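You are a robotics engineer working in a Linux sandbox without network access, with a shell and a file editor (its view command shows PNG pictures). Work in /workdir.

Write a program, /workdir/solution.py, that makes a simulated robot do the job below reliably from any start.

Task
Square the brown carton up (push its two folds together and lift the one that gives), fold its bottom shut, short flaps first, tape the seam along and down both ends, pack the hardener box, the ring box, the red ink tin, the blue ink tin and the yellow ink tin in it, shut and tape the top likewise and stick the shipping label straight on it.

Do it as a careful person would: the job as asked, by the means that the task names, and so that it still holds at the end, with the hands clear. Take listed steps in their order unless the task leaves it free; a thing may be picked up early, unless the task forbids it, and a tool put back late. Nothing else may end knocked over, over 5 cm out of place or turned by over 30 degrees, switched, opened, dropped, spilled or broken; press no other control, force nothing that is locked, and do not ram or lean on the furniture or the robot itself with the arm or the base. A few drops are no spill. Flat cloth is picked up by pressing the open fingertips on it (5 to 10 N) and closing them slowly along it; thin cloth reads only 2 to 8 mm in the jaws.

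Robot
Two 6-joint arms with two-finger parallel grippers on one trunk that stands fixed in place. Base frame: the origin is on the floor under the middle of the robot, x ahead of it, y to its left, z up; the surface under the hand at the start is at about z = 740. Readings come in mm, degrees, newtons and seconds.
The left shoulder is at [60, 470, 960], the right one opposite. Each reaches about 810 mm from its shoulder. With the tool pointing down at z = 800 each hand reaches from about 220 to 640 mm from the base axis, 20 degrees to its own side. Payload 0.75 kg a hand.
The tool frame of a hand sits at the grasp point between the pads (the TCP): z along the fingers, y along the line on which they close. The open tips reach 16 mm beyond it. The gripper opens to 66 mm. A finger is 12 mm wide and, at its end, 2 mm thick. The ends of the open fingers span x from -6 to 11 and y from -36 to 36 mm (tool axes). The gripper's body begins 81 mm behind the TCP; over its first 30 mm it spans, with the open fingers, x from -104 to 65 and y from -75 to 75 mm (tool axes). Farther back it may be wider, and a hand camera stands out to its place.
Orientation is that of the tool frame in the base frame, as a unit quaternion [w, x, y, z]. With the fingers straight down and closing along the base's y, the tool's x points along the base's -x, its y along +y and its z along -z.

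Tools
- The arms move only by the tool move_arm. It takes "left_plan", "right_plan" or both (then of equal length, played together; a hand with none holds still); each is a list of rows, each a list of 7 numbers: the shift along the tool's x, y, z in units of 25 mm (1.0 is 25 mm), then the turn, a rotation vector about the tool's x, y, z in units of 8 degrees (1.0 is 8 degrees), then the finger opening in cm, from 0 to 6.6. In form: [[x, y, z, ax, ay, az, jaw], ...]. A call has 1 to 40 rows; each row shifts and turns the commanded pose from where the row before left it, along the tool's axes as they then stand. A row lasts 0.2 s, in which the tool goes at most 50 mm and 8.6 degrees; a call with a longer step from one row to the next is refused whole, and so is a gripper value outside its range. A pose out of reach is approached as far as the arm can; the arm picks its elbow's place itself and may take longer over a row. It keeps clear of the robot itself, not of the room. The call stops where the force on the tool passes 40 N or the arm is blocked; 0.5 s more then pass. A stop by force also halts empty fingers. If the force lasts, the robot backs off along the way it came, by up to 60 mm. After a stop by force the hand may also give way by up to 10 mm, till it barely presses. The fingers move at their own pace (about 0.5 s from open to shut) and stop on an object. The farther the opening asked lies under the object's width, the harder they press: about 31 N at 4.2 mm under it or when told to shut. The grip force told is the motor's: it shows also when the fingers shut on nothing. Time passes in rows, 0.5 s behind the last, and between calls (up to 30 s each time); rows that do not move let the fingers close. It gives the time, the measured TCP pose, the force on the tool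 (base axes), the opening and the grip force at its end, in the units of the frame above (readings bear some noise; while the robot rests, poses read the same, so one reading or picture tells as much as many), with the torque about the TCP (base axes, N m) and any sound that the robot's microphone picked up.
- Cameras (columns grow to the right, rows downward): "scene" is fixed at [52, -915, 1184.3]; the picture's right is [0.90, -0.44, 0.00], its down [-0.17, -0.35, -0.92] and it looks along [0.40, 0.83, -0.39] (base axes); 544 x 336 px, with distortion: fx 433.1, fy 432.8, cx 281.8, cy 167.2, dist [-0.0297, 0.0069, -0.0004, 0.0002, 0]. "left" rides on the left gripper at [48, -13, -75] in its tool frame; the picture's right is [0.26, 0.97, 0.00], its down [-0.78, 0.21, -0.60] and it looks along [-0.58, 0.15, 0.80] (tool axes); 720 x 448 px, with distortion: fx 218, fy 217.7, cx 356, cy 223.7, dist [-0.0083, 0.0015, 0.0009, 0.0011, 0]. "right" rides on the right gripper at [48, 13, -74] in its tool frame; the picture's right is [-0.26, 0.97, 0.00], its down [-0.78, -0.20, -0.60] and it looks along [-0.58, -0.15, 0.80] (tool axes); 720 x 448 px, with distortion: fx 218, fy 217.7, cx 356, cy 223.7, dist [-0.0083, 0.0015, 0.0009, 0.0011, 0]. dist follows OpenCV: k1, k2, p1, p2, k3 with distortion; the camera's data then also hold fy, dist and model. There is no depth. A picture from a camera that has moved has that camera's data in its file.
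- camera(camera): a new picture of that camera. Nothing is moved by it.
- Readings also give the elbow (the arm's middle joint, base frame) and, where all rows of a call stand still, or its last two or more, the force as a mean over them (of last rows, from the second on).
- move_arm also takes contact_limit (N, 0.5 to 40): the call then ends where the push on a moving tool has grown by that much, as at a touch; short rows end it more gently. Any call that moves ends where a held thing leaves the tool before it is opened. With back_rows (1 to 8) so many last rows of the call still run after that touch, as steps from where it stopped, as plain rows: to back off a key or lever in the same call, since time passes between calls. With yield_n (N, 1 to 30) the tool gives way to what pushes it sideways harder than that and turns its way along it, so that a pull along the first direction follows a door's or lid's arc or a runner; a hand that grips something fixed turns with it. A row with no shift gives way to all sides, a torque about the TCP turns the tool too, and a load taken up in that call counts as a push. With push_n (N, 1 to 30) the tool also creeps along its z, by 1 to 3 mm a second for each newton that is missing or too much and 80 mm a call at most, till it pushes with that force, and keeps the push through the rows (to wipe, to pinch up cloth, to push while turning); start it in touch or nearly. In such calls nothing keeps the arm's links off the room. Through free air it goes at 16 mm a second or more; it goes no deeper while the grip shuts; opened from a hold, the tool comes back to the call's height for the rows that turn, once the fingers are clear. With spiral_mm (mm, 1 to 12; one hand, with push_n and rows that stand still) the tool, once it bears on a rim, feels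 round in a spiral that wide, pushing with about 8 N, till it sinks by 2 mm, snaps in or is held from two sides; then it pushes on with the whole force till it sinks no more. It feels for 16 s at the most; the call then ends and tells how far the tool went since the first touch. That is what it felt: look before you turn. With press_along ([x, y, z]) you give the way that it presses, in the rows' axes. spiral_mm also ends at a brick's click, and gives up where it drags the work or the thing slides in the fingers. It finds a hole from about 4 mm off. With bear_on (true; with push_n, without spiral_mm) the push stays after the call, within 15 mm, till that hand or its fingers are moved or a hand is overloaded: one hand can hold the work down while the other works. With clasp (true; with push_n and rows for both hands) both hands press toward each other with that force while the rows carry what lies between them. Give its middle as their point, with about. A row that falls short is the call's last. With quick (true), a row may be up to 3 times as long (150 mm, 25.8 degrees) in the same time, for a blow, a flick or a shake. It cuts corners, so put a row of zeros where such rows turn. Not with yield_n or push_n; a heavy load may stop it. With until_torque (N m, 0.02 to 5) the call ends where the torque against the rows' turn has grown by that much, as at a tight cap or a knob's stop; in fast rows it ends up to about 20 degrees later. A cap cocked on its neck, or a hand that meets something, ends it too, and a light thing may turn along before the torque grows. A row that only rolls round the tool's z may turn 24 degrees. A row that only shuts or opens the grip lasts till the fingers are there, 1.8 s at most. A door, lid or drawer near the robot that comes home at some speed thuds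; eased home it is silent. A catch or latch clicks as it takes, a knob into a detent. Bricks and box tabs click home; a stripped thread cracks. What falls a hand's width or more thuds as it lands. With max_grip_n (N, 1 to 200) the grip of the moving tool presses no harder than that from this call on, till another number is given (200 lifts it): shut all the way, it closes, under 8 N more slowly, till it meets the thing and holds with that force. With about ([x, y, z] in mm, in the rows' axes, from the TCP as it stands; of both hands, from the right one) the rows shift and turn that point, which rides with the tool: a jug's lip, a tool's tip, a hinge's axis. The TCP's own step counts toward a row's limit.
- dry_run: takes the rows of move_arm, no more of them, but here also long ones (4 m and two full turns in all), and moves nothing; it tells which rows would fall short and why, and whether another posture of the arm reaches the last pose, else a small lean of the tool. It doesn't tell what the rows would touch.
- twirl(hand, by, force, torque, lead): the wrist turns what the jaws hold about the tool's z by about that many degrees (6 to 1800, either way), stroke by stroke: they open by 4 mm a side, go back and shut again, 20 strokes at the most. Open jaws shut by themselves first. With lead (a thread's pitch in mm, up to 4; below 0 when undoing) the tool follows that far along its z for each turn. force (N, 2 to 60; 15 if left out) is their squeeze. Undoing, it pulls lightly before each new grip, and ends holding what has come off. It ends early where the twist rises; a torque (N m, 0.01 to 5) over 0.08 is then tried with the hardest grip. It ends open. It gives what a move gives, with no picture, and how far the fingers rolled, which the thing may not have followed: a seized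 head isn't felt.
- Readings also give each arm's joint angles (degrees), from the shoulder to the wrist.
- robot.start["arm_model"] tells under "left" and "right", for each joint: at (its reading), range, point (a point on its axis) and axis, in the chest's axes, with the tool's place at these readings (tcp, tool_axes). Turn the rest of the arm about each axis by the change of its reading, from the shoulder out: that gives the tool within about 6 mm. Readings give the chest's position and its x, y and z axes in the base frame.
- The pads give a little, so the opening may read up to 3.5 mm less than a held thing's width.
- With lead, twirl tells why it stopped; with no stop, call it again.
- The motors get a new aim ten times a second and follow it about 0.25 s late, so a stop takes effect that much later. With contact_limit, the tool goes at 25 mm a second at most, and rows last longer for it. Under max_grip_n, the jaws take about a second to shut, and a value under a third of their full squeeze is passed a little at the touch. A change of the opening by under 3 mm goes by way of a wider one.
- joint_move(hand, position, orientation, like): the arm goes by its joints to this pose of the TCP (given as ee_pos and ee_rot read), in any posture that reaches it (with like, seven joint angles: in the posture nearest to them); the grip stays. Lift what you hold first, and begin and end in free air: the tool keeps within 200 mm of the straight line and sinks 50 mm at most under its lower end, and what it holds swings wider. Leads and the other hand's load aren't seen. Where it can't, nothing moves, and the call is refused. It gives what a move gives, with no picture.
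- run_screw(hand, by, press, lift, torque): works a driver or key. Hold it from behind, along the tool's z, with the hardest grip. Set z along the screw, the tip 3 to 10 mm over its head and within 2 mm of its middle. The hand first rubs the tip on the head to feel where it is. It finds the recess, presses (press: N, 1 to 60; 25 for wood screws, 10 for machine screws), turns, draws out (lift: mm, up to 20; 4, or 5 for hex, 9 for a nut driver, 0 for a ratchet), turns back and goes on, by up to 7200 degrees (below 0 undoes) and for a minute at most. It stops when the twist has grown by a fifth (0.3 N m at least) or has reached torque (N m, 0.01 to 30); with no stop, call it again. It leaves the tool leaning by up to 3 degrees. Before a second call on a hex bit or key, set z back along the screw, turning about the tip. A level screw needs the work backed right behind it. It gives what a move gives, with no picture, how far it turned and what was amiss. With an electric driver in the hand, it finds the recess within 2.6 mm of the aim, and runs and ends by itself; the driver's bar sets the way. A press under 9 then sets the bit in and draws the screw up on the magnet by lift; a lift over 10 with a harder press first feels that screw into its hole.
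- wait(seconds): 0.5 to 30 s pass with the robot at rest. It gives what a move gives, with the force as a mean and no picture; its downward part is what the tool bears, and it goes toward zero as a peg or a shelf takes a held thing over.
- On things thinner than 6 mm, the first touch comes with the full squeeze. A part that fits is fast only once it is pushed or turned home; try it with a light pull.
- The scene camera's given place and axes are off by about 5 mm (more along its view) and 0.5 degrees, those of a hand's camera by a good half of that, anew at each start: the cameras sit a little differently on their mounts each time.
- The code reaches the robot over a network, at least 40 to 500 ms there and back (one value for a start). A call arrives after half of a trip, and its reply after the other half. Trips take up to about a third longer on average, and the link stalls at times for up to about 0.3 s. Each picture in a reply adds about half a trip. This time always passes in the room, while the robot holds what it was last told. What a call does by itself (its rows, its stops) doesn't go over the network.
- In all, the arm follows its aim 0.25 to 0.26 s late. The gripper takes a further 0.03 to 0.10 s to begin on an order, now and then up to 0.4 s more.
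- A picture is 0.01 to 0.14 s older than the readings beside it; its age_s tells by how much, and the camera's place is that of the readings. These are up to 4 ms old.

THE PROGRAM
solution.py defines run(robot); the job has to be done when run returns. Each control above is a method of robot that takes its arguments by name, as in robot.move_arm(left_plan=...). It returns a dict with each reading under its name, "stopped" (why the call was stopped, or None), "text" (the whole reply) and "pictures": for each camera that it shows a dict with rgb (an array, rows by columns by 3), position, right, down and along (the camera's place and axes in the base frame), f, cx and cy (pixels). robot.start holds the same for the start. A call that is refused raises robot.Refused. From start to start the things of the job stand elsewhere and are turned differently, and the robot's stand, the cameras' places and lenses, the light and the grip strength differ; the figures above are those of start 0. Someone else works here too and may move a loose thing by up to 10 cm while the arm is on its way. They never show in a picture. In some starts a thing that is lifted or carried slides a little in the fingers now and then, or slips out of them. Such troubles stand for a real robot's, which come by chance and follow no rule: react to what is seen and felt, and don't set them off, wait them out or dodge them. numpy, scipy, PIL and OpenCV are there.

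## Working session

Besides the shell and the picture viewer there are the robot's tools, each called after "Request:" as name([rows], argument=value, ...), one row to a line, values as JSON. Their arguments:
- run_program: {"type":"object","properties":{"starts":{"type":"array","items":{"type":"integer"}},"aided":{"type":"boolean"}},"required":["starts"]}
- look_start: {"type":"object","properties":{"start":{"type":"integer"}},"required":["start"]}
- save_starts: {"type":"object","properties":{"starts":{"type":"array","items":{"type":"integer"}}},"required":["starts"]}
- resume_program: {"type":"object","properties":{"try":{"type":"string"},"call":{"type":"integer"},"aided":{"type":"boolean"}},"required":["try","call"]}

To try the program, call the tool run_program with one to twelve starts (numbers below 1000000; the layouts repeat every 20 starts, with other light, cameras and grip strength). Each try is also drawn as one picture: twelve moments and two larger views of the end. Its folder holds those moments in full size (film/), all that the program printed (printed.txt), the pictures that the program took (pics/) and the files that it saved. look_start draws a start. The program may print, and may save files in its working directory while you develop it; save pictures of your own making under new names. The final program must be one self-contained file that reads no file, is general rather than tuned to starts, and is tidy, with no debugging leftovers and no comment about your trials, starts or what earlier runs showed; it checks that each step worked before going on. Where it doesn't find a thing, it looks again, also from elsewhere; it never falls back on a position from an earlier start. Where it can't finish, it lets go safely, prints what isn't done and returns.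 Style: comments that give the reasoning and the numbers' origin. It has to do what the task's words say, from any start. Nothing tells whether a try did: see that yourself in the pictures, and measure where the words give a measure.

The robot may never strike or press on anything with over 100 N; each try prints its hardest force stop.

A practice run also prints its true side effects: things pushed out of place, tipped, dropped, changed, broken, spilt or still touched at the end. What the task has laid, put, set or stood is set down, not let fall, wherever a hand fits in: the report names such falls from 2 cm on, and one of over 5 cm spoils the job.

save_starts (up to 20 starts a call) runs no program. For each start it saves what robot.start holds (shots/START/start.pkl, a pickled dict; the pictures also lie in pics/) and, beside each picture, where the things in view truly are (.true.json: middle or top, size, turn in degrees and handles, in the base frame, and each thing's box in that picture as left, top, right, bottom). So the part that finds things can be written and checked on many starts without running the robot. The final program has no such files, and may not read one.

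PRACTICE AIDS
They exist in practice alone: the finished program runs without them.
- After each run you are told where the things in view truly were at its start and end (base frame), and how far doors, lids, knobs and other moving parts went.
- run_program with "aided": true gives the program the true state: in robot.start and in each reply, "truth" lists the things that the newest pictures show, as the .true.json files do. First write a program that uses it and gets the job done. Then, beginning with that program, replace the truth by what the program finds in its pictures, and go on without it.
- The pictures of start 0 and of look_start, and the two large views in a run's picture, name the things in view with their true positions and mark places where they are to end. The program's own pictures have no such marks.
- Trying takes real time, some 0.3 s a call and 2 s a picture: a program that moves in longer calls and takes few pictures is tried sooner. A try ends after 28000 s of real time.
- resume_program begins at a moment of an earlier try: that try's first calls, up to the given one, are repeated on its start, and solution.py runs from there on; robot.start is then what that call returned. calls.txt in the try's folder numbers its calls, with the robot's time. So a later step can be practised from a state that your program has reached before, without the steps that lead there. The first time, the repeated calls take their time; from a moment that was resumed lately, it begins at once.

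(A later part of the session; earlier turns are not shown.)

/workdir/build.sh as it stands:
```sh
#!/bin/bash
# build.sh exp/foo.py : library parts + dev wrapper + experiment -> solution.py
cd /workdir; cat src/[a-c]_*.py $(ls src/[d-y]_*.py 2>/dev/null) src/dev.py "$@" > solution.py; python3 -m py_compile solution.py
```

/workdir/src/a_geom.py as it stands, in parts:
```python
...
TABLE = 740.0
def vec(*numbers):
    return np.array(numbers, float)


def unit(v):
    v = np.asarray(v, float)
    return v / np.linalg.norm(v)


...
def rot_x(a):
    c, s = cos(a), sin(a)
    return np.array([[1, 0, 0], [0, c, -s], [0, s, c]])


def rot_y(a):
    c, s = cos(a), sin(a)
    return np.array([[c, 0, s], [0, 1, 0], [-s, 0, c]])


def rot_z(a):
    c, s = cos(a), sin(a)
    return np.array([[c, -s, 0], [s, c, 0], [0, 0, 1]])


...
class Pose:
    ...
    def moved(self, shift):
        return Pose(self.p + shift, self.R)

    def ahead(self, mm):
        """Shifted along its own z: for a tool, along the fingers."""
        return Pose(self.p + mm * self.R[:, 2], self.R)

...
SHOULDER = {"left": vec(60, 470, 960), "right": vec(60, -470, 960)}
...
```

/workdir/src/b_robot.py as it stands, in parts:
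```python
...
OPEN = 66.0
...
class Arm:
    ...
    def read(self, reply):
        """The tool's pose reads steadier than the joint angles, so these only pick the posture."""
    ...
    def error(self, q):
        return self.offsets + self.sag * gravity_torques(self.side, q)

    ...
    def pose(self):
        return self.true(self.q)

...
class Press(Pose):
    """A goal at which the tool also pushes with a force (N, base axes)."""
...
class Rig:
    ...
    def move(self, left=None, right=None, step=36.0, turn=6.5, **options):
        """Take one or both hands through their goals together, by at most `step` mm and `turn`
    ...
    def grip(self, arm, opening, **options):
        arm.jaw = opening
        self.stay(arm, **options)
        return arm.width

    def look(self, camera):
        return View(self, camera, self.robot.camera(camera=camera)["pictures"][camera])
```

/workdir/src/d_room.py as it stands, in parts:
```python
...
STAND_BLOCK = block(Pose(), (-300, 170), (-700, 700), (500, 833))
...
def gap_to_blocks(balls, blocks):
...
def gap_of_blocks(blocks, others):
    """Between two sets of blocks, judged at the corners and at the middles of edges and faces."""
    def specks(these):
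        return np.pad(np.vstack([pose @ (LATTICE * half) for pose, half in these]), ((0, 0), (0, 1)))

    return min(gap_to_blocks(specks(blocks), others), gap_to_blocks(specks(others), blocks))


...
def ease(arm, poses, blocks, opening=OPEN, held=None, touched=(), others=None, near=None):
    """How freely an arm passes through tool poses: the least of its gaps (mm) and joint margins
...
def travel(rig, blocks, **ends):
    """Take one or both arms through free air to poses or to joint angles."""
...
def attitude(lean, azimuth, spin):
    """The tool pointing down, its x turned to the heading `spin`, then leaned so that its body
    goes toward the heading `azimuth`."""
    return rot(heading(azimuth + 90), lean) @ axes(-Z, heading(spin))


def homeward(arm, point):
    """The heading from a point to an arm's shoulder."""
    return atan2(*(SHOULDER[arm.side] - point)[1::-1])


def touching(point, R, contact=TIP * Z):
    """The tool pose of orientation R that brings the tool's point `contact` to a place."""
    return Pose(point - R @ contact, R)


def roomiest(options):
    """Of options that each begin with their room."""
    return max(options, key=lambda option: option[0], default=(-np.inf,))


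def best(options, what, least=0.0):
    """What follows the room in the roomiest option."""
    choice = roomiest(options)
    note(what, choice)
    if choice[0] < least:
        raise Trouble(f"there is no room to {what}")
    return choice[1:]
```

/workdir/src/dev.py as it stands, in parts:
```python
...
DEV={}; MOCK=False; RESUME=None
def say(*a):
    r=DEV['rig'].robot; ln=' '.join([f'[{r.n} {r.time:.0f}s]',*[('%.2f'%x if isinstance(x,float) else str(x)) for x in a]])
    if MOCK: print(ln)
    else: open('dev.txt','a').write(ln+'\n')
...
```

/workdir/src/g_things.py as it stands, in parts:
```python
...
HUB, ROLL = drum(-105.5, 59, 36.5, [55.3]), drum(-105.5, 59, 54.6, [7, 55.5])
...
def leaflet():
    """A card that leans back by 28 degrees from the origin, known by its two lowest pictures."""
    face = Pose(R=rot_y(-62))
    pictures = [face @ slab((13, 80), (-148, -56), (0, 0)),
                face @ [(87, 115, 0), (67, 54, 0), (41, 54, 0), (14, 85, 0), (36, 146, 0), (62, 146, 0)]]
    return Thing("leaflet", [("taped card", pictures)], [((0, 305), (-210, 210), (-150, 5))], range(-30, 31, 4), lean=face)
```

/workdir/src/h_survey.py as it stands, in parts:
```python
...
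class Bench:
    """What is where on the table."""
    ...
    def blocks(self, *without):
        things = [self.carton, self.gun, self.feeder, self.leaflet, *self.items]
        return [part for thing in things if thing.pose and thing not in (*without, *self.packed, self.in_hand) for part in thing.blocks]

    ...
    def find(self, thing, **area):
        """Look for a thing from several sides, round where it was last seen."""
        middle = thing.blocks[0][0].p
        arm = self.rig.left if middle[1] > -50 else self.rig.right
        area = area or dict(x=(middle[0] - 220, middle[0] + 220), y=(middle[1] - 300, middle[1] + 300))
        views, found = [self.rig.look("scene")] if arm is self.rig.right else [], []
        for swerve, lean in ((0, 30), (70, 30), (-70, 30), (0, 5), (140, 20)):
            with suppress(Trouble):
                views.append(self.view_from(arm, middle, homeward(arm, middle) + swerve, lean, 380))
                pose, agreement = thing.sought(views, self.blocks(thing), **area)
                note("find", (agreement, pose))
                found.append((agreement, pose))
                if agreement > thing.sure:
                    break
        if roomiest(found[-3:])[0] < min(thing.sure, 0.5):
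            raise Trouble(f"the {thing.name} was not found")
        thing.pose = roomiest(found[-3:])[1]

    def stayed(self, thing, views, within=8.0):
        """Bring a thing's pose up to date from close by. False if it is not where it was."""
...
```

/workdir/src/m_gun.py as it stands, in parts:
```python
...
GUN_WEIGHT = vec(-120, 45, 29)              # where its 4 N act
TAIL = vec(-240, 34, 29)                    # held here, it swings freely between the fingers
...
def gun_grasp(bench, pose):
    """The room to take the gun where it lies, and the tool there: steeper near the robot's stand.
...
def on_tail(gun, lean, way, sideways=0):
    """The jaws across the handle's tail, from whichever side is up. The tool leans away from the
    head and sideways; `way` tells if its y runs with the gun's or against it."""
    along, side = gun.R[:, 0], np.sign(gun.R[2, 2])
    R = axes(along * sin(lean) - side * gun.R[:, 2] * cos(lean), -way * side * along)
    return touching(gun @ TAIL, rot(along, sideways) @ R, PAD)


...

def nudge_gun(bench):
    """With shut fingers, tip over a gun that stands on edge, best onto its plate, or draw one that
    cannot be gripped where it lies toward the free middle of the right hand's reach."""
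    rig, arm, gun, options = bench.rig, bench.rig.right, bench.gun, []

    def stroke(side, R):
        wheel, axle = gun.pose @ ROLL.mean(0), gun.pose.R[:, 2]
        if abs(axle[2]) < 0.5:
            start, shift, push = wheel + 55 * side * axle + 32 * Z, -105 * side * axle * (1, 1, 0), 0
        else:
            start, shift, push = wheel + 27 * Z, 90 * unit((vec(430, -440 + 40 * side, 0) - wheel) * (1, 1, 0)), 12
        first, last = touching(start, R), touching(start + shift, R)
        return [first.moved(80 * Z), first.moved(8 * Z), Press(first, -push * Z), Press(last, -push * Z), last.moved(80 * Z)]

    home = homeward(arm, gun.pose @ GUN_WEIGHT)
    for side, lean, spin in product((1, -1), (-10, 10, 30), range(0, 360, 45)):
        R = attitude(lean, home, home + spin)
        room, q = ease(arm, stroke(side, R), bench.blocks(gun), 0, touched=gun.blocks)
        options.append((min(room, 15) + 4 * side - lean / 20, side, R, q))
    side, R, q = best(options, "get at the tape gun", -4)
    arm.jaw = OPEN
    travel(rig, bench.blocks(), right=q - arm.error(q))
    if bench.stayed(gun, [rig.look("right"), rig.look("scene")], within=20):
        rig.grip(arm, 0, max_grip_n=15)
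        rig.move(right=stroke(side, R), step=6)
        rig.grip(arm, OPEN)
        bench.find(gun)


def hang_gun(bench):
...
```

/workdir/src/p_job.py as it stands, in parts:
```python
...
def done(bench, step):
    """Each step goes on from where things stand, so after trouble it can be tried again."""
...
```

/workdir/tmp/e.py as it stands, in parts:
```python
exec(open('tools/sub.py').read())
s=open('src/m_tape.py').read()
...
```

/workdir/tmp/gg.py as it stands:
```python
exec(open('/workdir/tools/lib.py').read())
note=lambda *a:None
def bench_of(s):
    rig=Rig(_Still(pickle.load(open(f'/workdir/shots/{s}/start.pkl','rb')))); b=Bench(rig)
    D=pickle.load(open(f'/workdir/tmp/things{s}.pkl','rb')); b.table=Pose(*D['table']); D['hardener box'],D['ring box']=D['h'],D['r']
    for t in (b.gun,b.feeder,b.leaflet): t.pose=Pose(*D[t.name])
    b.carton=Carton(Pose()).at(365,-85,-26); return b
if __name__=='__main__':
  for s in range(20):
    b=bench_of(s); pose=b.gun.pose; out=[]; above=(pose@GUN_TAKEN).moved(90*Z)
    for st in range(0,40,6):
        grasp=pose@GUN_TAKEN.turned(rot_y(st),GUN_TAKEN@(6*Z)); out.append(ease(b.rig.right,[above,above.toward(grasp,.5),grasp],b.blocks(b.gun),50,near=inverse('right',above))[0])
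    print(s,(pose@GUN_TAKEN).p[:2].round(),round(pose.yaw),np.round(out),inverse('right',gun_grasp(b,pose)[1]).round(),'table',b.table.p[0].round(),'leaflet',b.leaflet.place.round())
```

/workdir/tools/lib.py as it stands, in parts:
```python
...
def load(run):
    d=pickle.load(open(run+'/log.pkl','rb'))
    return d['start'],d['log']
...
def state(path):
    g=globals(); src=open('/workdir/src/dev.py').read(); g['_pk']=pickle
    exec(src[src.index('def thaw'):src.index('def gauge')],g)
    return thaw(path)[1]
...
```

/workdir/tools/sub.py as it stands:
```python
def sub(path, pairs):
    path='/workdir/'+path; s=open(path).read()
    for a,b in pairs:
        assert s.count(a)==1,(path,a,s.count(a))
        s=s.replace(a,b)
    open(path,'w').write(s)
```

```bash
cd /workdir && python3 - <<'EOF'
exec(open('tools/sub.py').read())
s=open('src/m_gun.py').read()
a=s.index('def nudge_gun'); b=s.index('    arm.jaw = OPEN\n    travel(rig, bench.blocks(), right=q - arm.error(q))\n    if bench.stayed')
new='''def nudge_plan(bench):
    """The room for a stroke of the shut fingers, its poses and the first joint angles. It tips over a
    gun that stands on edge, best onto its plate, and draws one that lies toward the free middle of
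    the hand's reach: by pressing on its roll, else by pushing the side of its handle."""
    arm, gun, options = bench.rig.right, bench.gun, []
    wheel, handle, (_, across, axle) = gun.pose @ ROLL.mean(0), gun.pose @ TAIL, gun.pose.R.T
    inward = unit((vec(430, -440, 0) - wheel) * (1, 1, 0))
    if abs(axle[2]) < 0.5:
        strokes = [(wheel + 55 * side * axle + 32 * Z, -105 * side * axle, 0) for side in (1, -1)]
    else:
        across = across * np.sign(across @ inward)
        strokes = [(wheel + 27 * Z, 90 * inward, 12), (handle - 28 * across, 110 * across, 0)]
    for start, shift, push in strokes:
        for lean, swerve, spin in product((-10, 10, 30) if push else (10, 30, 50), (0, -40, 40), range(0, 360, 45)):
            R = attitude(lean, homeward(arm, start) + swerve, spin)
            first, last = touching(start, R), touching(start + shift * (1, 1, 0), R)
            way = [first.moved(60 * Z), first.moved(8 * Z), Press(first, -push * Z), Press(last, -push * Z), last.moved(60 * Z)]
            room, q = ease(arm, way, bench.blocks(gun), 0, touched=gun.blocks)
            options.append((min(room, 15 - lean / 20 - abs(swerve) / 40), way, q))
        if roomiest(options)[0] > 2:
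            break
    return roomiest(options)


def nudge_gun(bench):
    rig, arm, gun = bench.rig, bench.rig.right, bench.gun
    stroke, q = best([nudge_plan(bench)], "get at the tape gun", -2)
'''
s=s[:a]+new+s[b:]
s=s.replace('''    arm.jaw = OPEN
    travel(rig, bench.blocks(), right=q - arm.error(q))
    if bench.stayed(gun, [rig.look("right"), rig.look("scene")], within=20):
        rig.grip(arm, 0, max_grip_n=15)
        rig.move(right=stroke(side, R), step=6)
        rig.grip(arm, OPEN)
        bench.find(gun)
''','''    rig.grip(arm, 0, max_grip_n=15)
    travel(rig, bench.blocks(), right=q - arm.error(q))
    rig.move(right=stroke, step=6)
    arm.jaw = OPEN
    bench.find(gun)
''')
open('src/m_gun.py','w').write(s)
sub('src/h_survey.py',[('''                if agreement > thing.sure:
                    break
''','''                if agreement > thing.sure:
                    break
                if agreement > 0.35:
                    thing.pose = pose
                    middle = thing.blocks[0][0].p
''')])
EOF
cat > tmp/g3.py <<'EOF'
exec(open('/workdir/tmp/gg.py').read().split("if __name__")[0])
import time
rng=np.random.default_rng(1); out=[]
def hang_room(b):
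    arm,gun=b.rig.right,b.gun; best_=-99
    home = (SHOULDER["right"] - gun.pose @ TAIL) * (1, 1, 0); lift = 290 * Z + (np.linalg.norm(home) - 350) / 1.5 * unit(home)
    for way in (1, -1) if abs(gun.pose.R[2, 2]) > 0.5 else ():
        for lean, sideways in product(range(-20, 41, 10), (0, -12, 12)):
            grasp = on_tail(gun.pose, lean, way, sideways)
            best_=max(best_,min(15,ease(arm, [grasp.ahead(-70), *(grasp.moved(part * lift) for part in (0, 0.3, 0.65, 1))], b.blocks(gun))[0])-abs(lean)/10-abs(sideways)/4)
    return best_
n=0
while n<70:
    b=bench_of(rng.integers(20)); drop=(b.gun.pose@GUN_WEIGHT)*(1,1,0); drop+=rng.uniform(0,1)*(vec(520,-150,0)-drop)
    yaw=rng.uniform(-180,180); side=rng.choice([0,0,180,-90]); c=drop+rng.normal(0,70,3)*(1,1,0)
    R=rot_z(yaw)@rot_y(-22 if side==-90 else 0)@rot_x(side); b.gun.pose=touching(c+Z*(TABLE+(55 if side==-90 else 31 if side==0 else 26)),R,ROLL.mean(0))
    if gap_of_blocks(b.gun.blocks,b.blocks(b.gun)+[STAND_BLOCK])<0: continue
    n+=1; g=gun_grasp(b,b.gun.pose)[0]
    if g>0: out.append('grasp'); continue
    h=hang_room(b)
    if h>=0: out.append('hang'); continue
    t0=time.time(); r=nudge_plan(b); out.append('nudge' if r[0]>-2 else 'none')
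    print(c[:2].round(),round(yaw),side,'hang %.0f nudge %.0f'%(h,r[0]),(r[1][3].p-r[1][2].p).round(),r[1][2].force[2],'%.0fs'%(time.time()-t0))
import collections; print(collections.Counter(out))
EOF
python3 tmp/g3.py
```

```text
[ 529. -388.] 18 -90 hang -99 nudge 14 [  32. -100.    0.] 0.0 0s
[ 481. -237.] 15 -90 hang -99 nudge 5 [  27. -101.    0.] 0.0 0s
[ 496. -381.] -92 -90 hang -99 nudge 14 [-105.    3.    0.] 0.0 0s
[ 536. -416.] 97 -90 hang -99 nudge 14 [104.  12.   0.] 0.0 0s
[ 512. -275.] 171 -90 hang -99 nudge 10 [ 17. 104.   0.] 0.0 0s
[ 477. -304.] -43 0 hang -5 nudge 16 [-29. -85.   0.] -12.0 0s
[ 498. -321.] -49 -90 hang -99 nudge 14 [-80. -68.   0.] 0.0 0s
[ 350. -253.] -134 0 hang -18 nudge 14 [ 35. -83.   0.] -12.0 0s
[ 610. -529.] -153 -90 hang -99 nudge 14 [-48.  93.   0.] 0.0 0s
[ 463. -668.] -137 -90 hang -99 nudge 14 [-71.  77.   0.] 0.0 0s
[ 446. -344.] -132 -90 hang -99 nudge 14 [-78.  71.   0.] 0.0 0s
[ 553. -354.] -134 -90 hang -99 nudge 14 [-75.  73.   0.] 0.0 0s
[ 397. -350.] 120 -90 hang -99 nudge 14 [91. 52.  0.] 0.0 0s
[ 506. -400.] -8 -90 hang -99 nudge 14 [ -15. -104.    0.] 0.0 0s
[ 513. -238.] -12 0 hang -9 nudge 16 [-34. -83.   0.] -12.0 0s
[ 356. -307.] -54 180 hang -10 nudge 16 [ 44. -79.   0.] -12.0 0s
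[ 487. -221.] 80 -90 hang -99 nudge 5 [-104.   18.    0.] 0.0 0s
[ 528. -170.] -29 0 hang -18 nudge 14 [-31. -85.   0.] -12.0 0s
[ 597. -489.] -121 -90 hang -99 nudge 14 [-90.  53.   0.] 0.0 0s
[ 509. -554.] 22 -90 hang -99 nudge 14 [ 40. -97.   0.] 0.0 0s
[ 586. -438.] -27 -90 hang -99 nudge 14 [-48. -93.   0.] 0.0 0s
[ 468. -469.] 116 -90 hang -99 nudge 14 [94. 46.  0.] 0.0 0s
[ 569. -213.] -82 -90 hang -99 nudge 8 [-104.  -14.    0.] 0.0 0s
[ 410. -496.] 36 -90 hang -99 nudge 14 [ 61. -85.   0.] 0.0 0s
[ 538. -496.] -1 -90 hang -99 nudge 14 [  -2. -105.    0.] 0.0 0s
Counter({'hang': 34, 'nudge': 25, 'grasp': 11})
```

```bash
cd /workdir && python3 - <<'EOF'
exec(open('tools/sub.py').read())
sub('src/m_gun.py',[('''        strokes = [(wheel + 55 * side * axle + 32 * Z, -105 * side * axle, 0) for side in (1, -1)]
''','''        sides = (1, -1) if gap_to_blocks(np.r_[wheel - 85 * axle, 60][None], bench.blocks(gun)) > 0 else (-1, 1)
        strokes = [(wheel + 55 * side * axle + 32 * Z, -105 * side * axle, 0) for side in sides]
'''),
('''    rig.move(right=stroke, step=6)
    arm.jaw = OPEN
    bench.find(gun)
''','''    if bench.stayed(gun, [rig.look("right"), rig.look("scene")], within=20):
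        rig.move(right=stroke, step=6)
        bench.find(gun)
''')])
sub('src/h_survey.py',[('''        views, found = [self.rig.look("scene")] if arm is self.rig.right else [], []
''','''        views, found = [self.rig.look("scene")] if arm is self.rig.right else [], []
        if arm.held is None:
            arm.jaw = OPEN
''')])
EOF
cat > exp/gd3.py <<'EOF'
RESUME='075_start16/ck_fallen2.pkl'
def gtrue(tag):
    if MOCK: return
    rig=DEV['rig']; b=DEV['bench']; t=rig.robot.truth['red tape gun']; P=b.gun.pose
    say('GUN',tag,'true',t['centre'],t['yaw'],t['tilt'],'age',rig.robot.n-t['n'],'| err',P@vec(-141.5,46,29)-DEV['G']@vec(*t['centre']),'%.0f %.0f'%(P.yaw,np.degrees(np.arccos(P.R[2,2]))))
_find=Bench.find
def _f(b,t,**a):
    _find(b,t,**a); gtrue('found')
Bench.find=_f
def main(bench):
    done(bench,tidy_up); gtrue('end')
EOF
grep -n "\.find(" src/*.py; ./build.sh exp/gd3.py
```

```text
src/h_survey.py:138:                self.find(thing, **area)
src/h_survey.py:187:            self.find(thing)
src/i_items.py:133:    bench.find(item)
src/i_items.py:166:                bench.find(other)
src/m_gun.py:104:    bench.find(bench.gun)
src/m_gun.py:139:        bench.find(gun)
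src/m_gun.py:243:    bench.find(bench.gun)
```

Request:
resume_program(try="075_start16", call=122, aided=true)

```text
start 16: the program ran to its end; ended at 274 s after 8 calls; force stops 0; side effects: none; picture: runs/076_start16/film.png
truly, at the start (base frame, mm): brown carton middle [330.0, -170.0, 742.0], turned -90.0 degrees; hardener box middle [370.0, 192.0, 756.0], turned 105.0 degrees; brown carton inside top [285.0, -170.0, 823.0], turned -90.0 degrees; ring box middle [361.0, -20.0, 752.0], turned 10.0 degrees; ink tin middle [222.0, 5.0, 760.0], turned -2.0 degrees; ink tin middle [228.0, 90.0, 760.0], turned -2.0 degrees; ink tin middle [259.0, 260.0, 760.0], turned -158.0 degrees; shipping label middle [470.0, 60.0, 815.0], turned -90.0 degrees; brown carton left wall middle [330.0, -140.0, 748.0], turned to 2.0 degrees (shut 90.0, open 0.0); brown carton left bottom flap middle [243.0, -140.0, 748.0], turned to 0.0 degrees (shut 90.0, open 0.0); brown carton left top flap middle [417.0, -140.0, 748.0], turned to 0.0 degrees (shut 90.0, open 0.0); brown carton front bottom flap middle [239.0, -170.0, 742.0], turned to 0.0 degrees (shut 90.0, open 0.0); brown carton front top flap middle [421.0, -170.0, 742.0], turned to 0.0 degrees (shut 90.0, open 0.0); label feeder middle [496.0, 60.0, 777.0], turned -90.0 degrees; brown carton back wall middle [330.0, -330.0, 751.0], turned to 178.0 degrees (shut 90.0, open 0.0); brown carton back bottom flap middle [239.0, -330.0, 751.0], turned to 0.0 degrees (shut 90.0, open 0.0)
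truly, at the end (base frame, mm): brown carton middle [331.0, -169.0, 742.0], turned -92.0 degrees; hardener box middle [370.0, 192.0, 756.0], turned 105.0 degrees; brown carton inside top [286.0, -167.0, 823.0], turned -92.0 degrees; ring box middle [361.0, -20.0, 752.0], turned 10.0 degrees; ink tin middle [222.0, 5.0, 760.0], turned -2.0 degrees; ink tin middle [228.0, 90.0, 760.0], turned -2.0 degrees; ink tin middle [259.0, 260.0, 760.0], turned -158.0 degrees; shipping label middle [470.0, 60.0, 815.0], turned -90.0 degrees; red tape gun middle [661.0, -369.0, 767.0], turned -69.0 degrees; brown carton right top flap middle [411.0, -362.0, 745.0], turned to -0.2 degrees (shut 90.0, open 0.0); brown carton back top flap middle [416.0, -332.0, 751.0], turned to 0.5 degrees (shut 90.0, open 0.0); brown carton right wall middle [324.0, -359.0, 745.0], turned to 2.0 degrees (shut 90.0, open 0.0); brown carton back wall middle [325.0, -329.0, 751.0], turned to 178.0 degrees (shut 90.0, open 0.0); carton leaflet middle [791.0, -238.0, 873.0], turned -76.0 degrees; label feeder middle [496.0, 60.0, 777.0], turned -90.0 degrees; brown carton front top flap middle [422.0, -172.0, 742.0], turned to 0.2 degrees (shut 90.0, open 0.0)
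truly, parts that move: brown carton left wall turns from 90 (shut) to 0 (open) degrees: 2 at the start, 2 to 2 on the way, 2 at the end; brown carton left bottom flap turns from 90 (shut) to 0 (open) degrees: 0 at the start, 0 to 0.1 on the way, 0.1 at the end; brown carton left top flap turns from 90 (shut) to 0 (open) degrees: 0 at the start, 0 to 0.1 on the way, 0.1 at the end; brown carton front bottom flap turns from 90 (shut) to 0 (open) degrees: 0 at the start, 0 to 0 on the way, 0 at the end; brown carton front top flap turns from 90 (shut) to 0 (open) degrees: 0 at the start, 0 to 0.2 on the way, 0.2 at the end; brown carton back wall turns from 90 (shut) to 0 (open) degrees: 178 at the start, 178 to 178 on the way, 178 at the end; brown carton back bottom flap turns from 90 (shut) to 0 (open) degrees: 0 at the start, 0 to 0.1 on the way, 0.1 at the end; brown carton back top flap turns from 90 (shut) to 0 (open) degrees: 0 at the start, 0 to 0.5 on the way, 0.5 at the end
Trouble: there is no room to get at the tape gun.
Trouble: there is no room to get at the tape gun.
Trouble: there is no room to get at the tape gun.
Trouble: there is no room to get at the tape gun.
```

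```bash
cd /workdir && cut -c1-200 runs/076_start16/dev.txt | head -20; python3 - <<'EOF'
exec(open('/workdir/tools/lib.py').read())
note=lambda *a:None
for ck in ('075_start16/ck_fallen2.pkl','075_start5/ck_fallen1.pkl'):
    b=state(ck)['bench']; arm=b.rig.right; gun=b.gun
    print(gun.pose@ROLL.mean(0),gun.pose@TAIL,b.leaflet.place,nudge_plan(b)[0])
    wheel=gun.pose@ROLL.mean(0)
    for lean in (10,20,30,40):
        o=[]
        for spin in range(0,360,45):
            R=attitude(lean,homeward(arm,wheel),spin); P=touching(wheel+27*Z,R)
            o.append([round(ease(arm,[p],bl,0,touched=t)[0]) for p,bl,t in ((P.moved(60*Z),[],[]),(P,b.blocks(gun),[]),(P,[],gun.blocks))])
        print(lean,o)
EOF
```

```text
[122 258s]  . get at the tape gun -9.05 [  9.  70.  11.  -6. 107. 142.]
[122 258s] TROUBLE line  done tidy_up take_gun hang_gun nudge_gun best <run_path>.Trouble: there is no room to get at the tape gun
[124 262s]  . get at the tape gun -9.05 [  9.  70.  11.  -6. 107. 142.]
[124 262s] TROUBLE line  done tidy_up take_gun hang_gun nudge_gun best <run_path>.Trouble: there is no room to get at the tape gun
[126 266s]  . get at the tape gun -9.05 [  9.  70.  11.  -6. 107. 142.]
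[126 266s] TROUBLE line  done tidy_up take_gun hang_gun nudge_gun best <run_path>.Trouble: there is no room to get at the tape gun
[128 270s]  . get at the tape gun -9.05 [  9.  70.  11.  -6. 107. 142.]
[128 270s] TROUBLE line  done tidy_up take_gun hang_gun nudge_gun best <run_path>.Trouble: there is no room to get at the tape gun
[130 274s] GUN end true [661.0, -369.0, 767.0] -69.00 176 age 8 | err [ 5.1  5.2 -3.1] -67 176
[ 665.8 -402.1  762.9] [ 637.1 -268.3  762.2] [ 629.7 -267.2    0.2] -9.046940099906308
10 [[-1, -17, -1], [14, -17, 10], [14, -16, 10], [14, -17, 10], [14, -29, 10], [14, -17, 10], [14, -16, 10], [14, -17, 10]]
20 [[-1, -16, -1], [23, -16, 18], [23, -14, 18], [23, -16, 18], [23, -16, 18], [23, -16, 18], [23, -14, 18], [23, -16, 18]]
30 [[-1, -15, -1], [28, -15, 23], [29, -14, 23], [29, -15, 23], [29, -15, 23], [29, -15, 23], [29, -14, 23], [29, -15, 23]]
40 [[-1, -14, -1], [18, -14, 10], [18, -13, 10], [18, -14, 10], [18, -14, 10], [18, -14, 10], [18, -13, 10], [18, -14, 10]]
[533.4 -98.  802.5] [ 514.  -160.5  922.7] [ 677.8 -323.8    3.3] -0.49190357397699813
10 [[17, 15, -22], [-3, -3, -3], [17, 15, -24], [17, 15, -9], [17, 15, -22], [17, 15, -3], [17, 15, -21], [17, 15, -10]]
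20 [[27, 23, -20], [-3, -3, -17], [27, 23, -23], [27, 23, -9], [27, 23, -20], [27, 23, -17], [27, 23, -17], [27, 23, -22]]
30 [[30, 28, -14], [-3, -3, -23], [33, 28, -17], [33, 28, -21], [33, 28, -15], [33, 28, -23], [33, 28, -10], [33, 28, -17]]
40 [[22, 14, -15], [-3, -3, -20], [22, 14, -18], [22, 14, -15], [22, 14, -12], [22, 14, -20], [22, 14, -18], [22, 14, -12]]
```

```bash
cd /workdir && python3 - <<'EOF'
exec(open('/workdir/tools/lib.py').read())
note=lambda *a:None
for f in sorted(glob.glob('runs/*/ck_survey.pkl')):
    try:
        d=pickle.load(open(f,'rb')); D=state(f[5:]); b=D['bench']; T=d['truth']
        if 'carton leaflet' not in T or 'G' not in D: continue
        t=T['carton leaflet']; c=b.leaflet.pose@b.leaflet.lean@vec(150,0,0); fe=T['shipping label']
        print(f[5:-14],(c-D['G']@vec(*t['centre'])).round(),round(b.leaflet.pose.yaw-t['yaw']-90),t['centre'],'| feeder',(b.feeder.pose.p-D['G']@vec(*fe['centre']))[:2].round())
    except Exception as e: print(f,e)
EOF
sed -n 1,129p src/h_survey.py
```

```text
runs/042_start0/ck_survey.pkl 'Thing' object has no attribute 'lean'
runs/047_start10/ck_survey.pkl 'Thing' object has no attribute 'lean'
060_start20 [-26.   5.  -1.] 0 [761.0, -305.0, 873.0] | feeder [-1.  0.]
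064_start22 [-25.  -2.  -1.] 1 [756.0, -274.0, 873.0] | feeder [1. 0.]
064_start23 [-24.   4.  -1.] 1 [703.0, -211.0, 873.0] | feeder [ 1. -1.]
065_start27 [-26.   0.  -1.] 0 [725.0, -162.0, 873.0] | feeder [-1.  1.]
065_start29 [-26.   5.  -1.] -1 [646.0, -95.0, 873.0] | feeder [-0.  1.]
065_start30 [-24.   3.  -1.] 1 [729.0, -270.0, 873.0] | feeder [-0.  0.]
068_start10 [-26.   2.  -1.] 0 [729.0, -270.0, 873.0] | feeder [-1.  0.]
068_start3 [-24.   5.  -1.] 1 [703.0, -211.0, 873.0] | feeder [ 1. -0.]
069_start10 [-26.   1.  -1.] 0 [729.0, -270.0, 873.0] | feeder [-1.  0.]
069_start3 [-24.   5.  -1.] 0 [703.0, -211.0, 873.0] | feeder [ 1. -1.]
075_start16 [-27.   3.  -1.] 0 [729.0, -270.0, 873.0] | feeder [-0. -0.]
075_start3 [-24.   5.  -1.] 1 [703.0, -211.0, 873.0] | feeder [ 1. -1.]


# ----------------------------------------------------------------------------------------------
# Survey and calibration
# ----------------------------------------------------------------------------------------------

# The ends of the open fingers as the hands' own cameras show them.
FINGER_ENDS = [np.array([(x, side * (OPEN / 2 + y), z) for z, xs, ys in ((18.5, (-3, 7.1), (1, 2.5)), (-14, (-9.4, 15), (1, 12.3)))
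                         for x in xs for y in ys]) for side in (-1, 1)]


def whiten(rig, views):
    """Take the light grey table as each camera's white."""
    spots = np.array([(x, y, TABLE) for x in range(320, 600, 10) for y in range(-700, 350, 10)])
    for camera in rig.white:
        colours = []
        for view in views:
            if view.camera == camera:
                pixels = view.project(spots)
                colours.append(sample(view.rgb, pixels)[view.inside(pixels) & (sample(view.free, pixels) > 0.99)])
        colours = np.vstack(colours)
        low, high = colours.min(1), colours.max(1)
        rig.white[camera] = np.median(colours[(low > 0.75 * high) & (low > 90) & (high < 250)], axis=0)


def portrait(views):
    """The fingers against a bright ground: each pixel at its brightest in the views of one hand."""
    view = copy.copy(views[0])
    view.rgb, view.paints = np.max([v.rgb for v in views], axis=0), {}
    view.free = np.ones_like(view.free)
    return view


def calibrate(rig, views, place):
    """Fit the errors of joints and camera mounts, with the flat carton's place, to its outline.
    The spreads are the sizes that such errors are said to have."""
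    joints, sag, base, mount = [1.2] * 3 + [2.5] * 3, [0.1, 0.15, 0.5, 0.3], [5, 5, 5, 0.3, 0.3], [2, 2, 3] + [0.2] * 3
    spread = [30, 30, 8] + 2 * (joints + sag + base + mount) + [5, 5, 10, 0.5, 0.5, 0.5]

    portraits = [portrait([view for view in views if view.camera == side]) for side in SIDES]

    def parts(numbers):
        _, left, right, scene = np.split(numbers, [3, 24, 45])
        for arm, own in ((rig.left, left), (rig.right, right)):
            arm.offsets, arm.sag = own[:6], np.r_[0, own[6:10], 0]
            arm.base = Pose(own[10:13]).turned(from_rotvec(np.r_[own[13:15], 0]), SHOULDER[arm.side])
            rig.mounts[arm.side] = Pose(own[15:18], from_rotvec(own[18:]))
        rig.mounts["scene"] = Pose(scene[:3], from_rotvec(scene[3:]))
        for view in views + portraits:
            view.place()
        return ([(views, "card", [on_table(*numbers[:3]) @ solid for solid in FLAT])]
                + [([view], "dark", [view.tool @ end for end in FINGER_ENDS]) for view in portraits])

    numbers, agreement = fit(parts, np.r_[place, np.zeros(48)], spread, [STAND_BLOCK],
                             reaches=(45, 30, 20, 12, 7, 4, 4))
    parts(numbers)
    return numbers[:3], agreement


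def table_corner(views):
    """A frame in the table's near left corner, x along its left edge."""
    plan = Plan(views, "light", TABLE, x=(60, 760), y=(-820, 800))
    light = plan.image > 0
    near = np.argmax(light.mean(1) > 0.3 * light.mean(1).max())
    left = np.argmax(np.cumsum((light[near:].mean(0) - 0.5) * (plan.points[0, :, 1] > 200)))
    # Tiles keep each piece of the outline ahead of the cameras.
    tiles = [slab((x, x + 100), (y - 100, y), (0, 0)) for x, y in [(x, 0) for x in range(100, 500, 100)]
             + [(0, y) for y in range(0, -1100, -100)]]
    numbers, _ = fit(lambda numbers: [(views, "light", [on_table(*numbers) @ tile for tile in tiles])],
                     [*plan.points[near, left, :2], 0], [20, 20, 2], [STAND_BLOCK], reaches=(25, 12, 6))
    return on_table(*numbers)


# Tool places (x, y, z) and attitudes from which the hands see the whole table. They differ in
# every joint, so that the calibration can tell the joints' errors apart.
SURVEY = {"left": [(250, 50, 1000, 15, 150, 180), (250, 300, 950, 60, 90, 150), (450, 250, 1050, 15, 330, 90),
                   (500, 250, 1000, 60, 60, 60), (250, -50, 900, 60, 60, 60), (400, 250, 1050, 30, 180, 0),
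                   (350, -50, 1000, 30, 180, 330), (250, 200, 1000, 60, 180, 330)],
          "right": [(500, -300, 950, 15, 180, 60), (450, -200, 1000, 45, 270, 150), (300, -150, 900, 45, 90, 270),
                    (350, -300, 950, 60, 150, 270), (200, -300, 1050, 45, 180, 0), (350, -650, 1100, 0, 0, 180),
                    (220, -580, 1000, 55, 240, 230), (350, -550, 1050, 45, 270, 150)]}
# Until they are found, low things may be anywhere and the leaflet anywhere at the back.
UNKNOWN = [block(Pose(), (0, 900), (-900, 900), (700, 830)), block(Pose(), (620, 900), (-600, 100), (700, 1020))]
WALL = 155.0                # a partition runs along the table's left edge, this far from it
SIGHT = rot_y(-8) @ Z       # the middle of the part of a hand's picture that the fingers leave free


class Bench:
    """What is where on the table."""

    def __init__(self, rig):
        self.rig = rig
        self.hardener = small_box("hardener box", "orange", 120, 36, 32)
        self.ring_box = small_box("ring box", "green", 75, 56, 24)
        self.tins = [ink_tin(paint) for paint in ("red", "blue", "yellow")]
        self.items = [self.ring_box, *self.tins, self.hardener]
        self.carton, self.gun, self.feeder, self.leaflet = flat_carton(), TapeGun(), label_feeder(), leaflet()
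        self.table = None
        self.false_alarm = False            # the last look took the carton for moved, and a better one did not
        self.gun_home = None                # where the gun lay
        self.gun_fallen = False             # it has slipped out of the hand since it lay there
        self.gun_hangs = 0                  # 1 or -1 while it is held by its tail
        self.gun_grip = None                # the tool in the held gun's frame
        self.gun_shift = np.zeros(3)        # how far the loaded hand is off its reading
        self.tails_heard = None             # of a strip that is laid but not yet looked at
        self.in_hand = self.item_grasp = None       # the item in the left hand, and the tool in its frame
        self.packed = []
        self.label_grip, self.label_laid = None, False

    def blocks(self, *without):
        things = [self.carton, self.gun, self.feeder, self.leaflet, *self.items]
        return [part for thing in things if thing.pose and thing not in (*without, *self.packed, self.in_hand) for part in thing.blocks]

    def inset(self, point):
        """How far a point lies inside the table's near and left edges."""
        x, y, _ = self.table.inv() @ point
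        return min(x, -y)

    def survey(self):
        rig, views = self.rig, []
        for places in zip(*SURVEY.values()):
            travel(rig, UNKNOWN, **{side: Pose(place[:3], attitude(*place[3:])) for side, place in zip(SIDES, places)})
            views += [rig.look(side) for side in SIDES]
        views.append(rig.look("scene"))
        whiten(rig, views)
        place, _ = Plan(views, "card", TABLE + 10).match(FLAT, self.carton.yaws)
        place, agreement = calibrate(rig, views, place)
        note("calibration", (agreement,))
        if agreement < 0.75:
```

```bash
cd /workdir && python3 - <<'EOF'
exec(open('tools/sub.py').read())
sub('src/m_gun.py',[('''        strokes = [(wheel + 55 * side * axle + 32 * Z, -105 * side * axle, 0) for side in sides]
''','''        top = max(wheel + 32 * Z, handle, key=lambda point: point[2])
        strokes = [(top + 50 * side * axle, -105 * side * axle, 0) for side in sides]
'''),
('''    rig.grip(arm, OPEN)
    bench.find(bench.gun)
''','''    rig.grip(arm, OPEN)
    bench.find(bench.gun)
    for neighbour in (bench.leaflet, bench.feeder):
        if gap_of_blocks(bench.gun.blocks, neighbour.blocks) < 5:
            bench.find(neighbour)
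''')])
EOF
python3 - <<'EOF'
exec(open('/workdir/tools/lib.py').read())
note=lambda *a:None
for ck in ('075_start5/ck_fallen1.pkl',):
    b=state(ck)['bench']; print(nudge_plan(b)[0])
EOF
sed -i 's/    done(bench,tidy_up); gtrue/    bench.find(bench.leaflet); say(bench.leaflet.place); done(bench,tidy_up); gtrue/' exp/gd3.py; ./build.sh exp/gd3.py
```

```text
14.5
```

Request:
resume_program(try="075_start16", call=122, aided=true)

```text
start 16: the program ran to its end; ended at 326 s after 32 calls; force stops 0; side effects: sp gun is still touched; picture: runs/077_start16/film.png
truly, at the start (base frame, mm): brown carton middle [330.0, -170.0, 742.0], turned -90.0 degrees; hardener box middle [370.0, 192.0, 756.0], turned 105.0 degrees; brown carton inside top [285.0, -170.0, 823.0], turned -90.0 degrees; ring box middle [361.0, -20.0, 752.0], turned 10.0 degrees; ink tin middle [222.0, 5.0, 760.0], turned -2.0 degrees; ink tin middle [228.0, 90.0, 760.0], turned -2.0 degrees; ink tin middle [259.0, 260.0, 760.0], turned -158.0 degrees; shipping label middle [470.0, 60.0, 815.0], turned -90.0 degrees; brown carton left wall middle [330.0, -140.0, 748.0], turned to 2.0 degrees (shut 90.0, open 0.0); brown carton left bottom flap middle [243.0, -140.0, 748.0], turned to 0.0 degrees (shut 90.0, open 0.0); brown carton left top flap middle [417.0, -140.0, 748.0], turned to 0.0 degrees (shut 90.0, open 0.0); brown carton front bottom flap middle [239.0, -170.0, 742.0], turned to 0.0 degrees (shut 90.0, open 0.0); brown carton front top flap middle [421.0, -170.0, 742.0], turned to 0.0 degrees (shut 90.0, open 0.0); label feeder middle [496.0, 60.0, 777.0], turned -90.0 degrees; brown carton back wall middle [330.0, -330.0, 751.0], turned to 178.0 degrees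 (shut 90.0, open 0.0); brown carton back bottom flap middle [239.0, -330.0, 751.0], turned to 0.0 degrees (shut 90.0, open 0.0)
truly, at the end (base frame, mm): brown carton middle [331.0, -169.0, 742.0], turned -92.0 degrees; hardener box middle [370.0, 192.0, 756.0], turned 105.0 degrees; brown carton inside top [286.0, -167.0, 823.0], turned -92.0 degrees; ring box middle [361.0, -20.0, 752.0], turned 10.0 degrees; ink tin middle [222.0, 5.0, 760.0], turned -2.0 degrees; ink tin middle [228.0, 90.0, 760.0], turned -2.0 degrees; ink tin middle [259.0, 260.0, 760.0], turned -158.0 degrees; shipping label middle [470.0, 60.0, 815.0], turned -90.0 degrees; red tape gun middle [424.0, -651.0, 874.0], turned -45.0 degrees; brown carton right top flap middle [411.0, -362.0, 745.0], turned to -0.2 degrees (shut 90.0, open 0.0); brown carton right wall middle [324.0, -359.0, 745.0], turned to 2.0 degrees (shut 90.0, open 0.0); brown carton back top flap middle [416.0, -332.0, 751.0], turned to 0.5 degrees (shut 90.0, open 0.0); brown carton back wall middle [325.0, -329.0, 751.0], turned to 178.0 degrees (shut 90.0, open 0.0); brown carton right bottom flap middle [236.0, -356.0, 745.0], turned to 0.1 degrees (shut 90.0, open 0.0); brown carton back bottom flap middle [234.0, -325.0, 751.0], turned to 0.1 degrees (shut 90.0, open 0.0); label feeder middle [496.0, 60.0, 777.0], turned -90.0 degrees
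truly, parts that move: brown carton left wall turns from 90 (shut) to 0 (open) degrees: 2 at the start, 2 to 2 on the way, 2 at the end; brown carton left bottom flap turns from 90 (shut) to 0 (open) degrees: 0 at the start, 0 to 0.1 on the way, 0.1 at the end; brown carton left top flap turns from 90 (shut) to 0 (open) degrees: 0 at the start, 0 to 0.1 on the way, 0.1 at the end; brown carton front bottom flap turns from 90 (shut) to 0 (open) degrees: 0 at the start, 0 to 0 on the way, 0 at the end; brown carton front top flap turns from 90 (shut) to 0 (open) degrees: 0 at the start, 0 to 0.2 on the way, 0.2 at the end; brown carton back wall turns from 90 (shut) to 0 (open) degrees: 178 at the start, 178 to 178 on the way, 178 at the end; brown carton back bottom flap turns from 90 (shut) to 0 (open) degrees: 0 at the start, 0 to 0.1 on the way, 0.1 at the end; brown carton right top flap turns from 90 (shut) to 0 (open) degrees: -0.2 at the start, -0.2 to -0.2 on the way, -0.2 at the end
Traceback (most recent call last):
  File "solution.py", line 2988, in run
  File "solution.py", line 3045, in main
  File "solution.py", line 2879, in done
  File "solution.py", line 2838, in tidy_up
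  File "solution.py", line 2285, in take_gun
  File "solution.py", line 2271, in grasp_gun
  File "solution.py", line 2117, in sight_gun
AttributeError: 'Thing' object has no attribute 'but'
```

```bash
cd /workdir && cut -c1-170 runs/077_start16/dev.txt | head -70
```

```text
[123 258s]  . look 19.63 [15. 27. 49.  1. 74. -2.]
[125 260s]  . find 0.78 P[ 697. -259.  740.]z[0.0, 0.0, 1.0]y16
[125 260s] GUN found true [661.0, -369.0, 767.0] -69.00 176 age 0 | err [ 5.1  5.2 -3.1] -67 176
[125 260s] [ 697.2 -259.2   15.6]
[125 260s]  . pick the tape gun up 0.79 [ 19.  54.  46.  -0.  72. -93.]
[128 267s]  . tape gun 0.72 [ 0.4 -2.7  0. ]
[134 282s]  . lay the tape gun down 20.00 P[ 496. -794.  740.]z[0.0, 0.0, 1.0]y-45 [-30.  17.  65.   0.  97.  15.]
[140 305s]  . look 19.66 [-31. -30. 129.   2.  51.  -5.]
[142 307s]  . gun options 0.82
[142 307s]  . find 0.82 P[ 491. -783.  740.]z[0.0, 0.0, 1.0]y-45
[142 307s] GUN found true [428.0, -651.0, 769.0] -45.00 0 age 0 | err [-3.   0.9  0. ] -45 0
[145 314s]  . tape gun 0.71 [-1.2 -0.1  0. ]
[154 326s] Traceback (most recent call last):
  File "solution.py", line 2988, in run
  File "solution.py", line 3045, in main
  File "solution.py", line 2879, in done
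  File "solution.py", line 2838, in tidy_up
  File "solution.py", line 2285, in take_gun
  File "solution.py", line 2271, in grasp_gun
  File "solution.py", line 2117, in sight_gun
AttributeError: 'Thing' object has no attribute 'but'
```

```bash
cd /workdir && sed -i 's/^RESUME=.*/RESUME="075_start8\/ck_fallen2.pkl"; Thing.but=lambda s,**k:s/; s/bench.find(bench.leaflet); say(bench.leaflet.place); //' exp/gd3.py; ./build.sh exp/gd3.py
```

```text
(no output)
```

Request:
resume_program(try="075_start8", call=96, aided=true)

```text
start 8: the program ran to its end; ended at 458 s after 69 calls; force stops 0; side effects: none; picture: runs/078_start8/film.png
truly, at the start (base frame, mm): brown carton middle [446.0, -192.0, 742.0], turned -73.0 degrees; hardener box middle [358.0, 187.0, 756.0], turned 148.0 degrees; brown carton inside top [404.0, -206.0, 823.0], turned -73.0 degrees; ring box middle [403.0, -2.0, 752.0], turned 42.0 degrees; ink tin middle [298.0, 9.0, 760.0], turned -1.0 degrees; ink tin middle [330.0, 94.0, 760.0], turned -4.0 degrees; ink tin middle [418.0, 90.0, 760.0], turned -13.0 degrees; shipping label middle [601.0, 41.0, 815.0], turned -124.0 degrees; brown carton back bottom flap middle [407.0, -372.0, 751.0], turned to 0.0 degrees (shut 90.0, open 0.0); brown carton back wall middle [494.0, -345.0, 751.0], turned to 178.0 degrees (shut 90.0, open 0.0); brown carton front bottom flap middle [359.0, -220.0, 742.0], turned to 0.0 degrees (shut 90.0, open 0.0); brown carton left bottom flap middle [354.0, -190.0, 748.0], turned to 0.0 degrees (shut 90.0, open 0.0); brown carton right bottom flap middle [420.0, -400.0, 745.0], turned to -0.0 degrees (shut 90.0, open 0.0); brown carton left wall middle [437.0, -164.0, 748.0],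 turned to 2.0 degrees (shut 90.0, open 0.0); brown carton right wall middle [503.0, -374.0, 745.0], turned to 2.0 degrees (shut 90.0, open 0.0); brown carton back top flap middle [581.0, -317.0, 751.0], turned to 0.0 degrees (shut 90.0, open 0.0)
truly, at the end (base frame, mm): brown carton middle [422.0, -287.0, 742.0], turned -98.0 degrees; hardener box middle [371.0, 235.0, 756.0], turned -168.0 degrees; brown carton inside top [378.0, -281.0, 823.0], turned -98.0 degrees; ring box middle [398.0, 8.0, 752.0], turned 41.0 degrees; ink tin middle [298.0, 9.0, 760.0], turned -1.0 degrees; ink tin middle [315.0, 114.0, 760.0], turned -15.0 degrees; ink tin middle [494.0, 188.0, 760.0], turned -26.0 degrees; shipping label middle [629.0, 80.0, 815.0], turned -143.0 degrees; red tape gun middle [501.0, 94.0, 789.0], turned -54.0 degrees; label feeder middle [645.0, 59.0, 777.0], turned -143.0 degrees; brown carton left top flap middle [513.0, -270.0, 748.0], turned to 0.4 degrees (shut 90.0, open 0.0); brown carton left wall middle [426.0, -258.0, 748.0], turned to 2.0 degrees (shut 90.0, open 0.0); brown carton left bottom flap middle [340.0, -246.0, 748.0], turned to 0.0 degrees (shut 90.0, open 0.0); brown carton front top flap middle [513.0, -300.0, 742.0], turned to -0.0 degrees (shut 90.0, open 0.0); brown carton front bottom flap middle [332.0, -275.0, 742.0], turned to 0.3 degrees (shut 90.0, open 0.0)
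truly, parts that move: brown carton back bottom flap turns from 90 (shut) to 0 (open) degrees: 0 at the start, 0 to 0.3 on the way, -0 at the end; brown carton back wall turns from 90 (shut) to 0 (open) degrees: 178 at the start, 178 to 178 on the way, 178 at the end; brown carton front bottom flap turns from 90 (shut) to 0 (open) degrees: 0 at the start, 0 to 0.3 on the way, 0.3 at the end; brown carton left bottom flap turns from 90 (shut) to 0 (open) degrees: 0 at the start, 0 to 0.1 on the way, 0 at the end; brown carton right bottom flap turns from 90 (shut) to 0 (open) degrees: -0 at the start, -0 to 0.4 on the way, 0.4 at the end; brown carton left wall turns from 90 (shut) to 0 (open) degrees: 2 at the start, 2 to 2 on the way, 2 at the end; brown carton right wall turns from 90 (shut) to 0 (open) degrees: 2 at the start, 2 to 2 on the way, 2 at the end; brown carton back top flap turns from 90 (shut) to 0 (open) degrees: 0 at the start, -0.4 to 0.9 on the way, 0.4 at the end
Trouble: there is no room to get at the tape gun.
Trouble: there is no room to get at the tape gun.
Trouble: there is no room to get at the tape gun.
Trouble: there is no room to get at the tape gun.
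```

```bash
cd /workdir && grep -v "\. look" runs/078_start8/dev.txt | cut -c1-170 | head -70
```

```text
[96 255s]  . pick the tape gun up 10.20 [ 29.   8. 124.   0.  48.  29.]
[99 258s]  . tape gun 0.01 [1.4 0.4 0. ]
[102 261s]  . gun options 0.14 0.13 0.42 0.29 0.52
[102 261s]  . find 0.52 P[ 455. -219.  826.]z[0.84, -0.54, -0.03]y-123
[104 265s]  . gun options 0.12 0.04 0.36 0.04 0.68
[104 265s]  . find 0.68 P[575. -31. 752.]z[-0.98, 0.2, -0.0]y78
[106 271s]  . gun options 0.14 0.19 0.39 0.23 0.66
[106 271s]  . find 0.66 P[578. -33. 755.]z[-0.98, 0.22, -0.01]y77
[108 279s]  . gun options 0.06 0.25 0.41 0.22 0.67
[108 279s]  . find 0.67 P[578. -32. 756.]z[-0.98, 0.21, -0.01]y77
[108 279s] GUN found true [521.0, -152.0, 827.0] 78.00 90 age 0 | err [1.4 5.4 0.9] 78 90
[108 279s]  . get at the tape gun 14.50 [  27.   36.   52.   -0.   83. -153.]
[112 292s]  . tape gun 0.62 [-0.8 -0.9  0. ]
[116 306s]  . gun options 0.12 0.23 0.57 0.15 0.68
[116 306s]  . find 0.68 P[ 627. -151.  758.]z[-0.33, 0.94, -0.01]y18
[118 313s]  . gun options 0.04 0.25 0.25 0.18 0.61
[118 313s]  . find 0.61 P[ 628. -146.  757.]z[-0.35, 0.94, -0.02]y19
[120 318s]  . gun options 0.03 0.19 0.38 0.24 0.61
[120 318s]  . find 0.61 P[ 627. -144.  757.]z[-0.35, 0.93, -0.01]y20
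[122 324s]  . gun options 0.03 0.21 0.31 0.23 0.53
[122 324s]  . find 0.53 P[ 627. -146.  757.]z[-0.35, 0.94, -0.02]y19
[124 331s]  . gun options 0.03 0.26 0.24 0.29 0.55
[124 331s]  . find 0.55 P[ 627. -145.  757.]z[-0.35, 0.94, -0.02]y19
[124 331s] GUN found true [496.0, -160.0, 827.0] 21.00 90 age 0 | err [2.  1.9 5.5] 20 91
[124 331s]  . get at the tape gun 14.50 [  31.   15.   84.    0.   71. -149.]
[128 348s]  . tape gun 0.63 [ 0.3 -4.   0. ]
[132 363s]  . gun options 0.10 0.29 0.41 0.18 0.74
[132 363s]  . find 0.74 P[ 577. -240.  760.]z[0.45, 0.89, -0.01]y-27
[132 363s] GUN found true [476.0, -147.0, 827.0] -25.00 90 age 0 | err [-0.5 -4.6  5.4] -27 90
[132 363s]  . get at the tape gun 14.50 [  41.   12.   89.   -0.   69. -139.]
[136 374s]  . tape gun 0.63 [1.4 2.9 0. ]
[140 389s]  . gun options 0.06 0.11 0.21 0.03 0.85
[140 389s]  . find 0.85 P[ 466. -166.  886.]z[0.82, 0.57, -0.01]y-55
[140 389s] GUN found true [425.0, -51.0, 790.0] -54.00 90 age 0 | err [-2.5 -0.3  3.8] -55 91
[140 389s]  . get at the tape gun 14.50 [ 46.  25.  87.   0.  59. 136.]
[144 400s]  . tape gun 0.61 [3.  0.6 0. ]
[148 414s]  . gun options 0.07 0.18 0.30 0.29 0.81
[148 414s]  . find 0.81 P[571. -80. 882.]z[0.37, 0.93, 0.01]y-22
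[148 414s] GUN found true [473.0, -3.0, 791.0] -22.00 90 age 0 | err [-2.8 -1.4  5. ] -22 90
[148 414s]  . get at the tape gun 9.29 [  43.   30.   82.    0.   37. -137.]
[152 426s]  . tape gun 0.73 [2.5 2.5 0. ]
[155 442s]  . gun options 0.08 0.08 0.28 0.03 0.12
[155 442s]  . find 0.28 P[530. 115. 669.]z[-0.61, -0.79, -0.06]y-31
[157 445s]  . gun options 0.06 0.38 0.37 0.43 0.76
[157 445s]  . find 0.76 P[545. -26. 886.]z[0.81, 0.58, 0.02]y-55
[157 445s] GUN found true [506.0, 89.0, 789.0] -54.00 90 age 0 | err [-2.5  1.4  6. ] -55 89
[157 445s]  . get at the tape gun -4.51 [ 48.  60.  36.  -0.  34. 138.]
[157 445s] TROUBLE line  done tidy_up take_gun hang_gun nudge_gun best <run_path>.Trouble: there is no room to get at the tape gun
[159 450s]  . get at the tape gun -4.51 [ 48.  60.  36.  -0.  34. 138.]
[159 450s] TROUBLE line  done tidy_up take_gun hang_gun nudge_gun best <run_path>.Trouble: there is no room to get at the tape gun
[161 452s]  . get at the tape gun -4.51 [ 48.  60.  36.  -0.  34. 138.]
[161 452s] TROUBLE line  done tidy_up take_gun hang_gun nudge_gun best <run_path>.Trouble: there is no room to get at the tape gun
[163 455s]  . get at the tape gun -4.51 [ 48.  60.  36.  -0.  34. 138.]
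[163 455s] TROUBLE line  done tidy_up take_gun hang_gun nudge_gun best <run_path>.Trouble: there is no room to get at the tape gun
[165 458s] GUN end true [506.0, 89.0, 789.0] -54.00 90 age 8 | err [-2.5  1.4  6. ] -55 89
```

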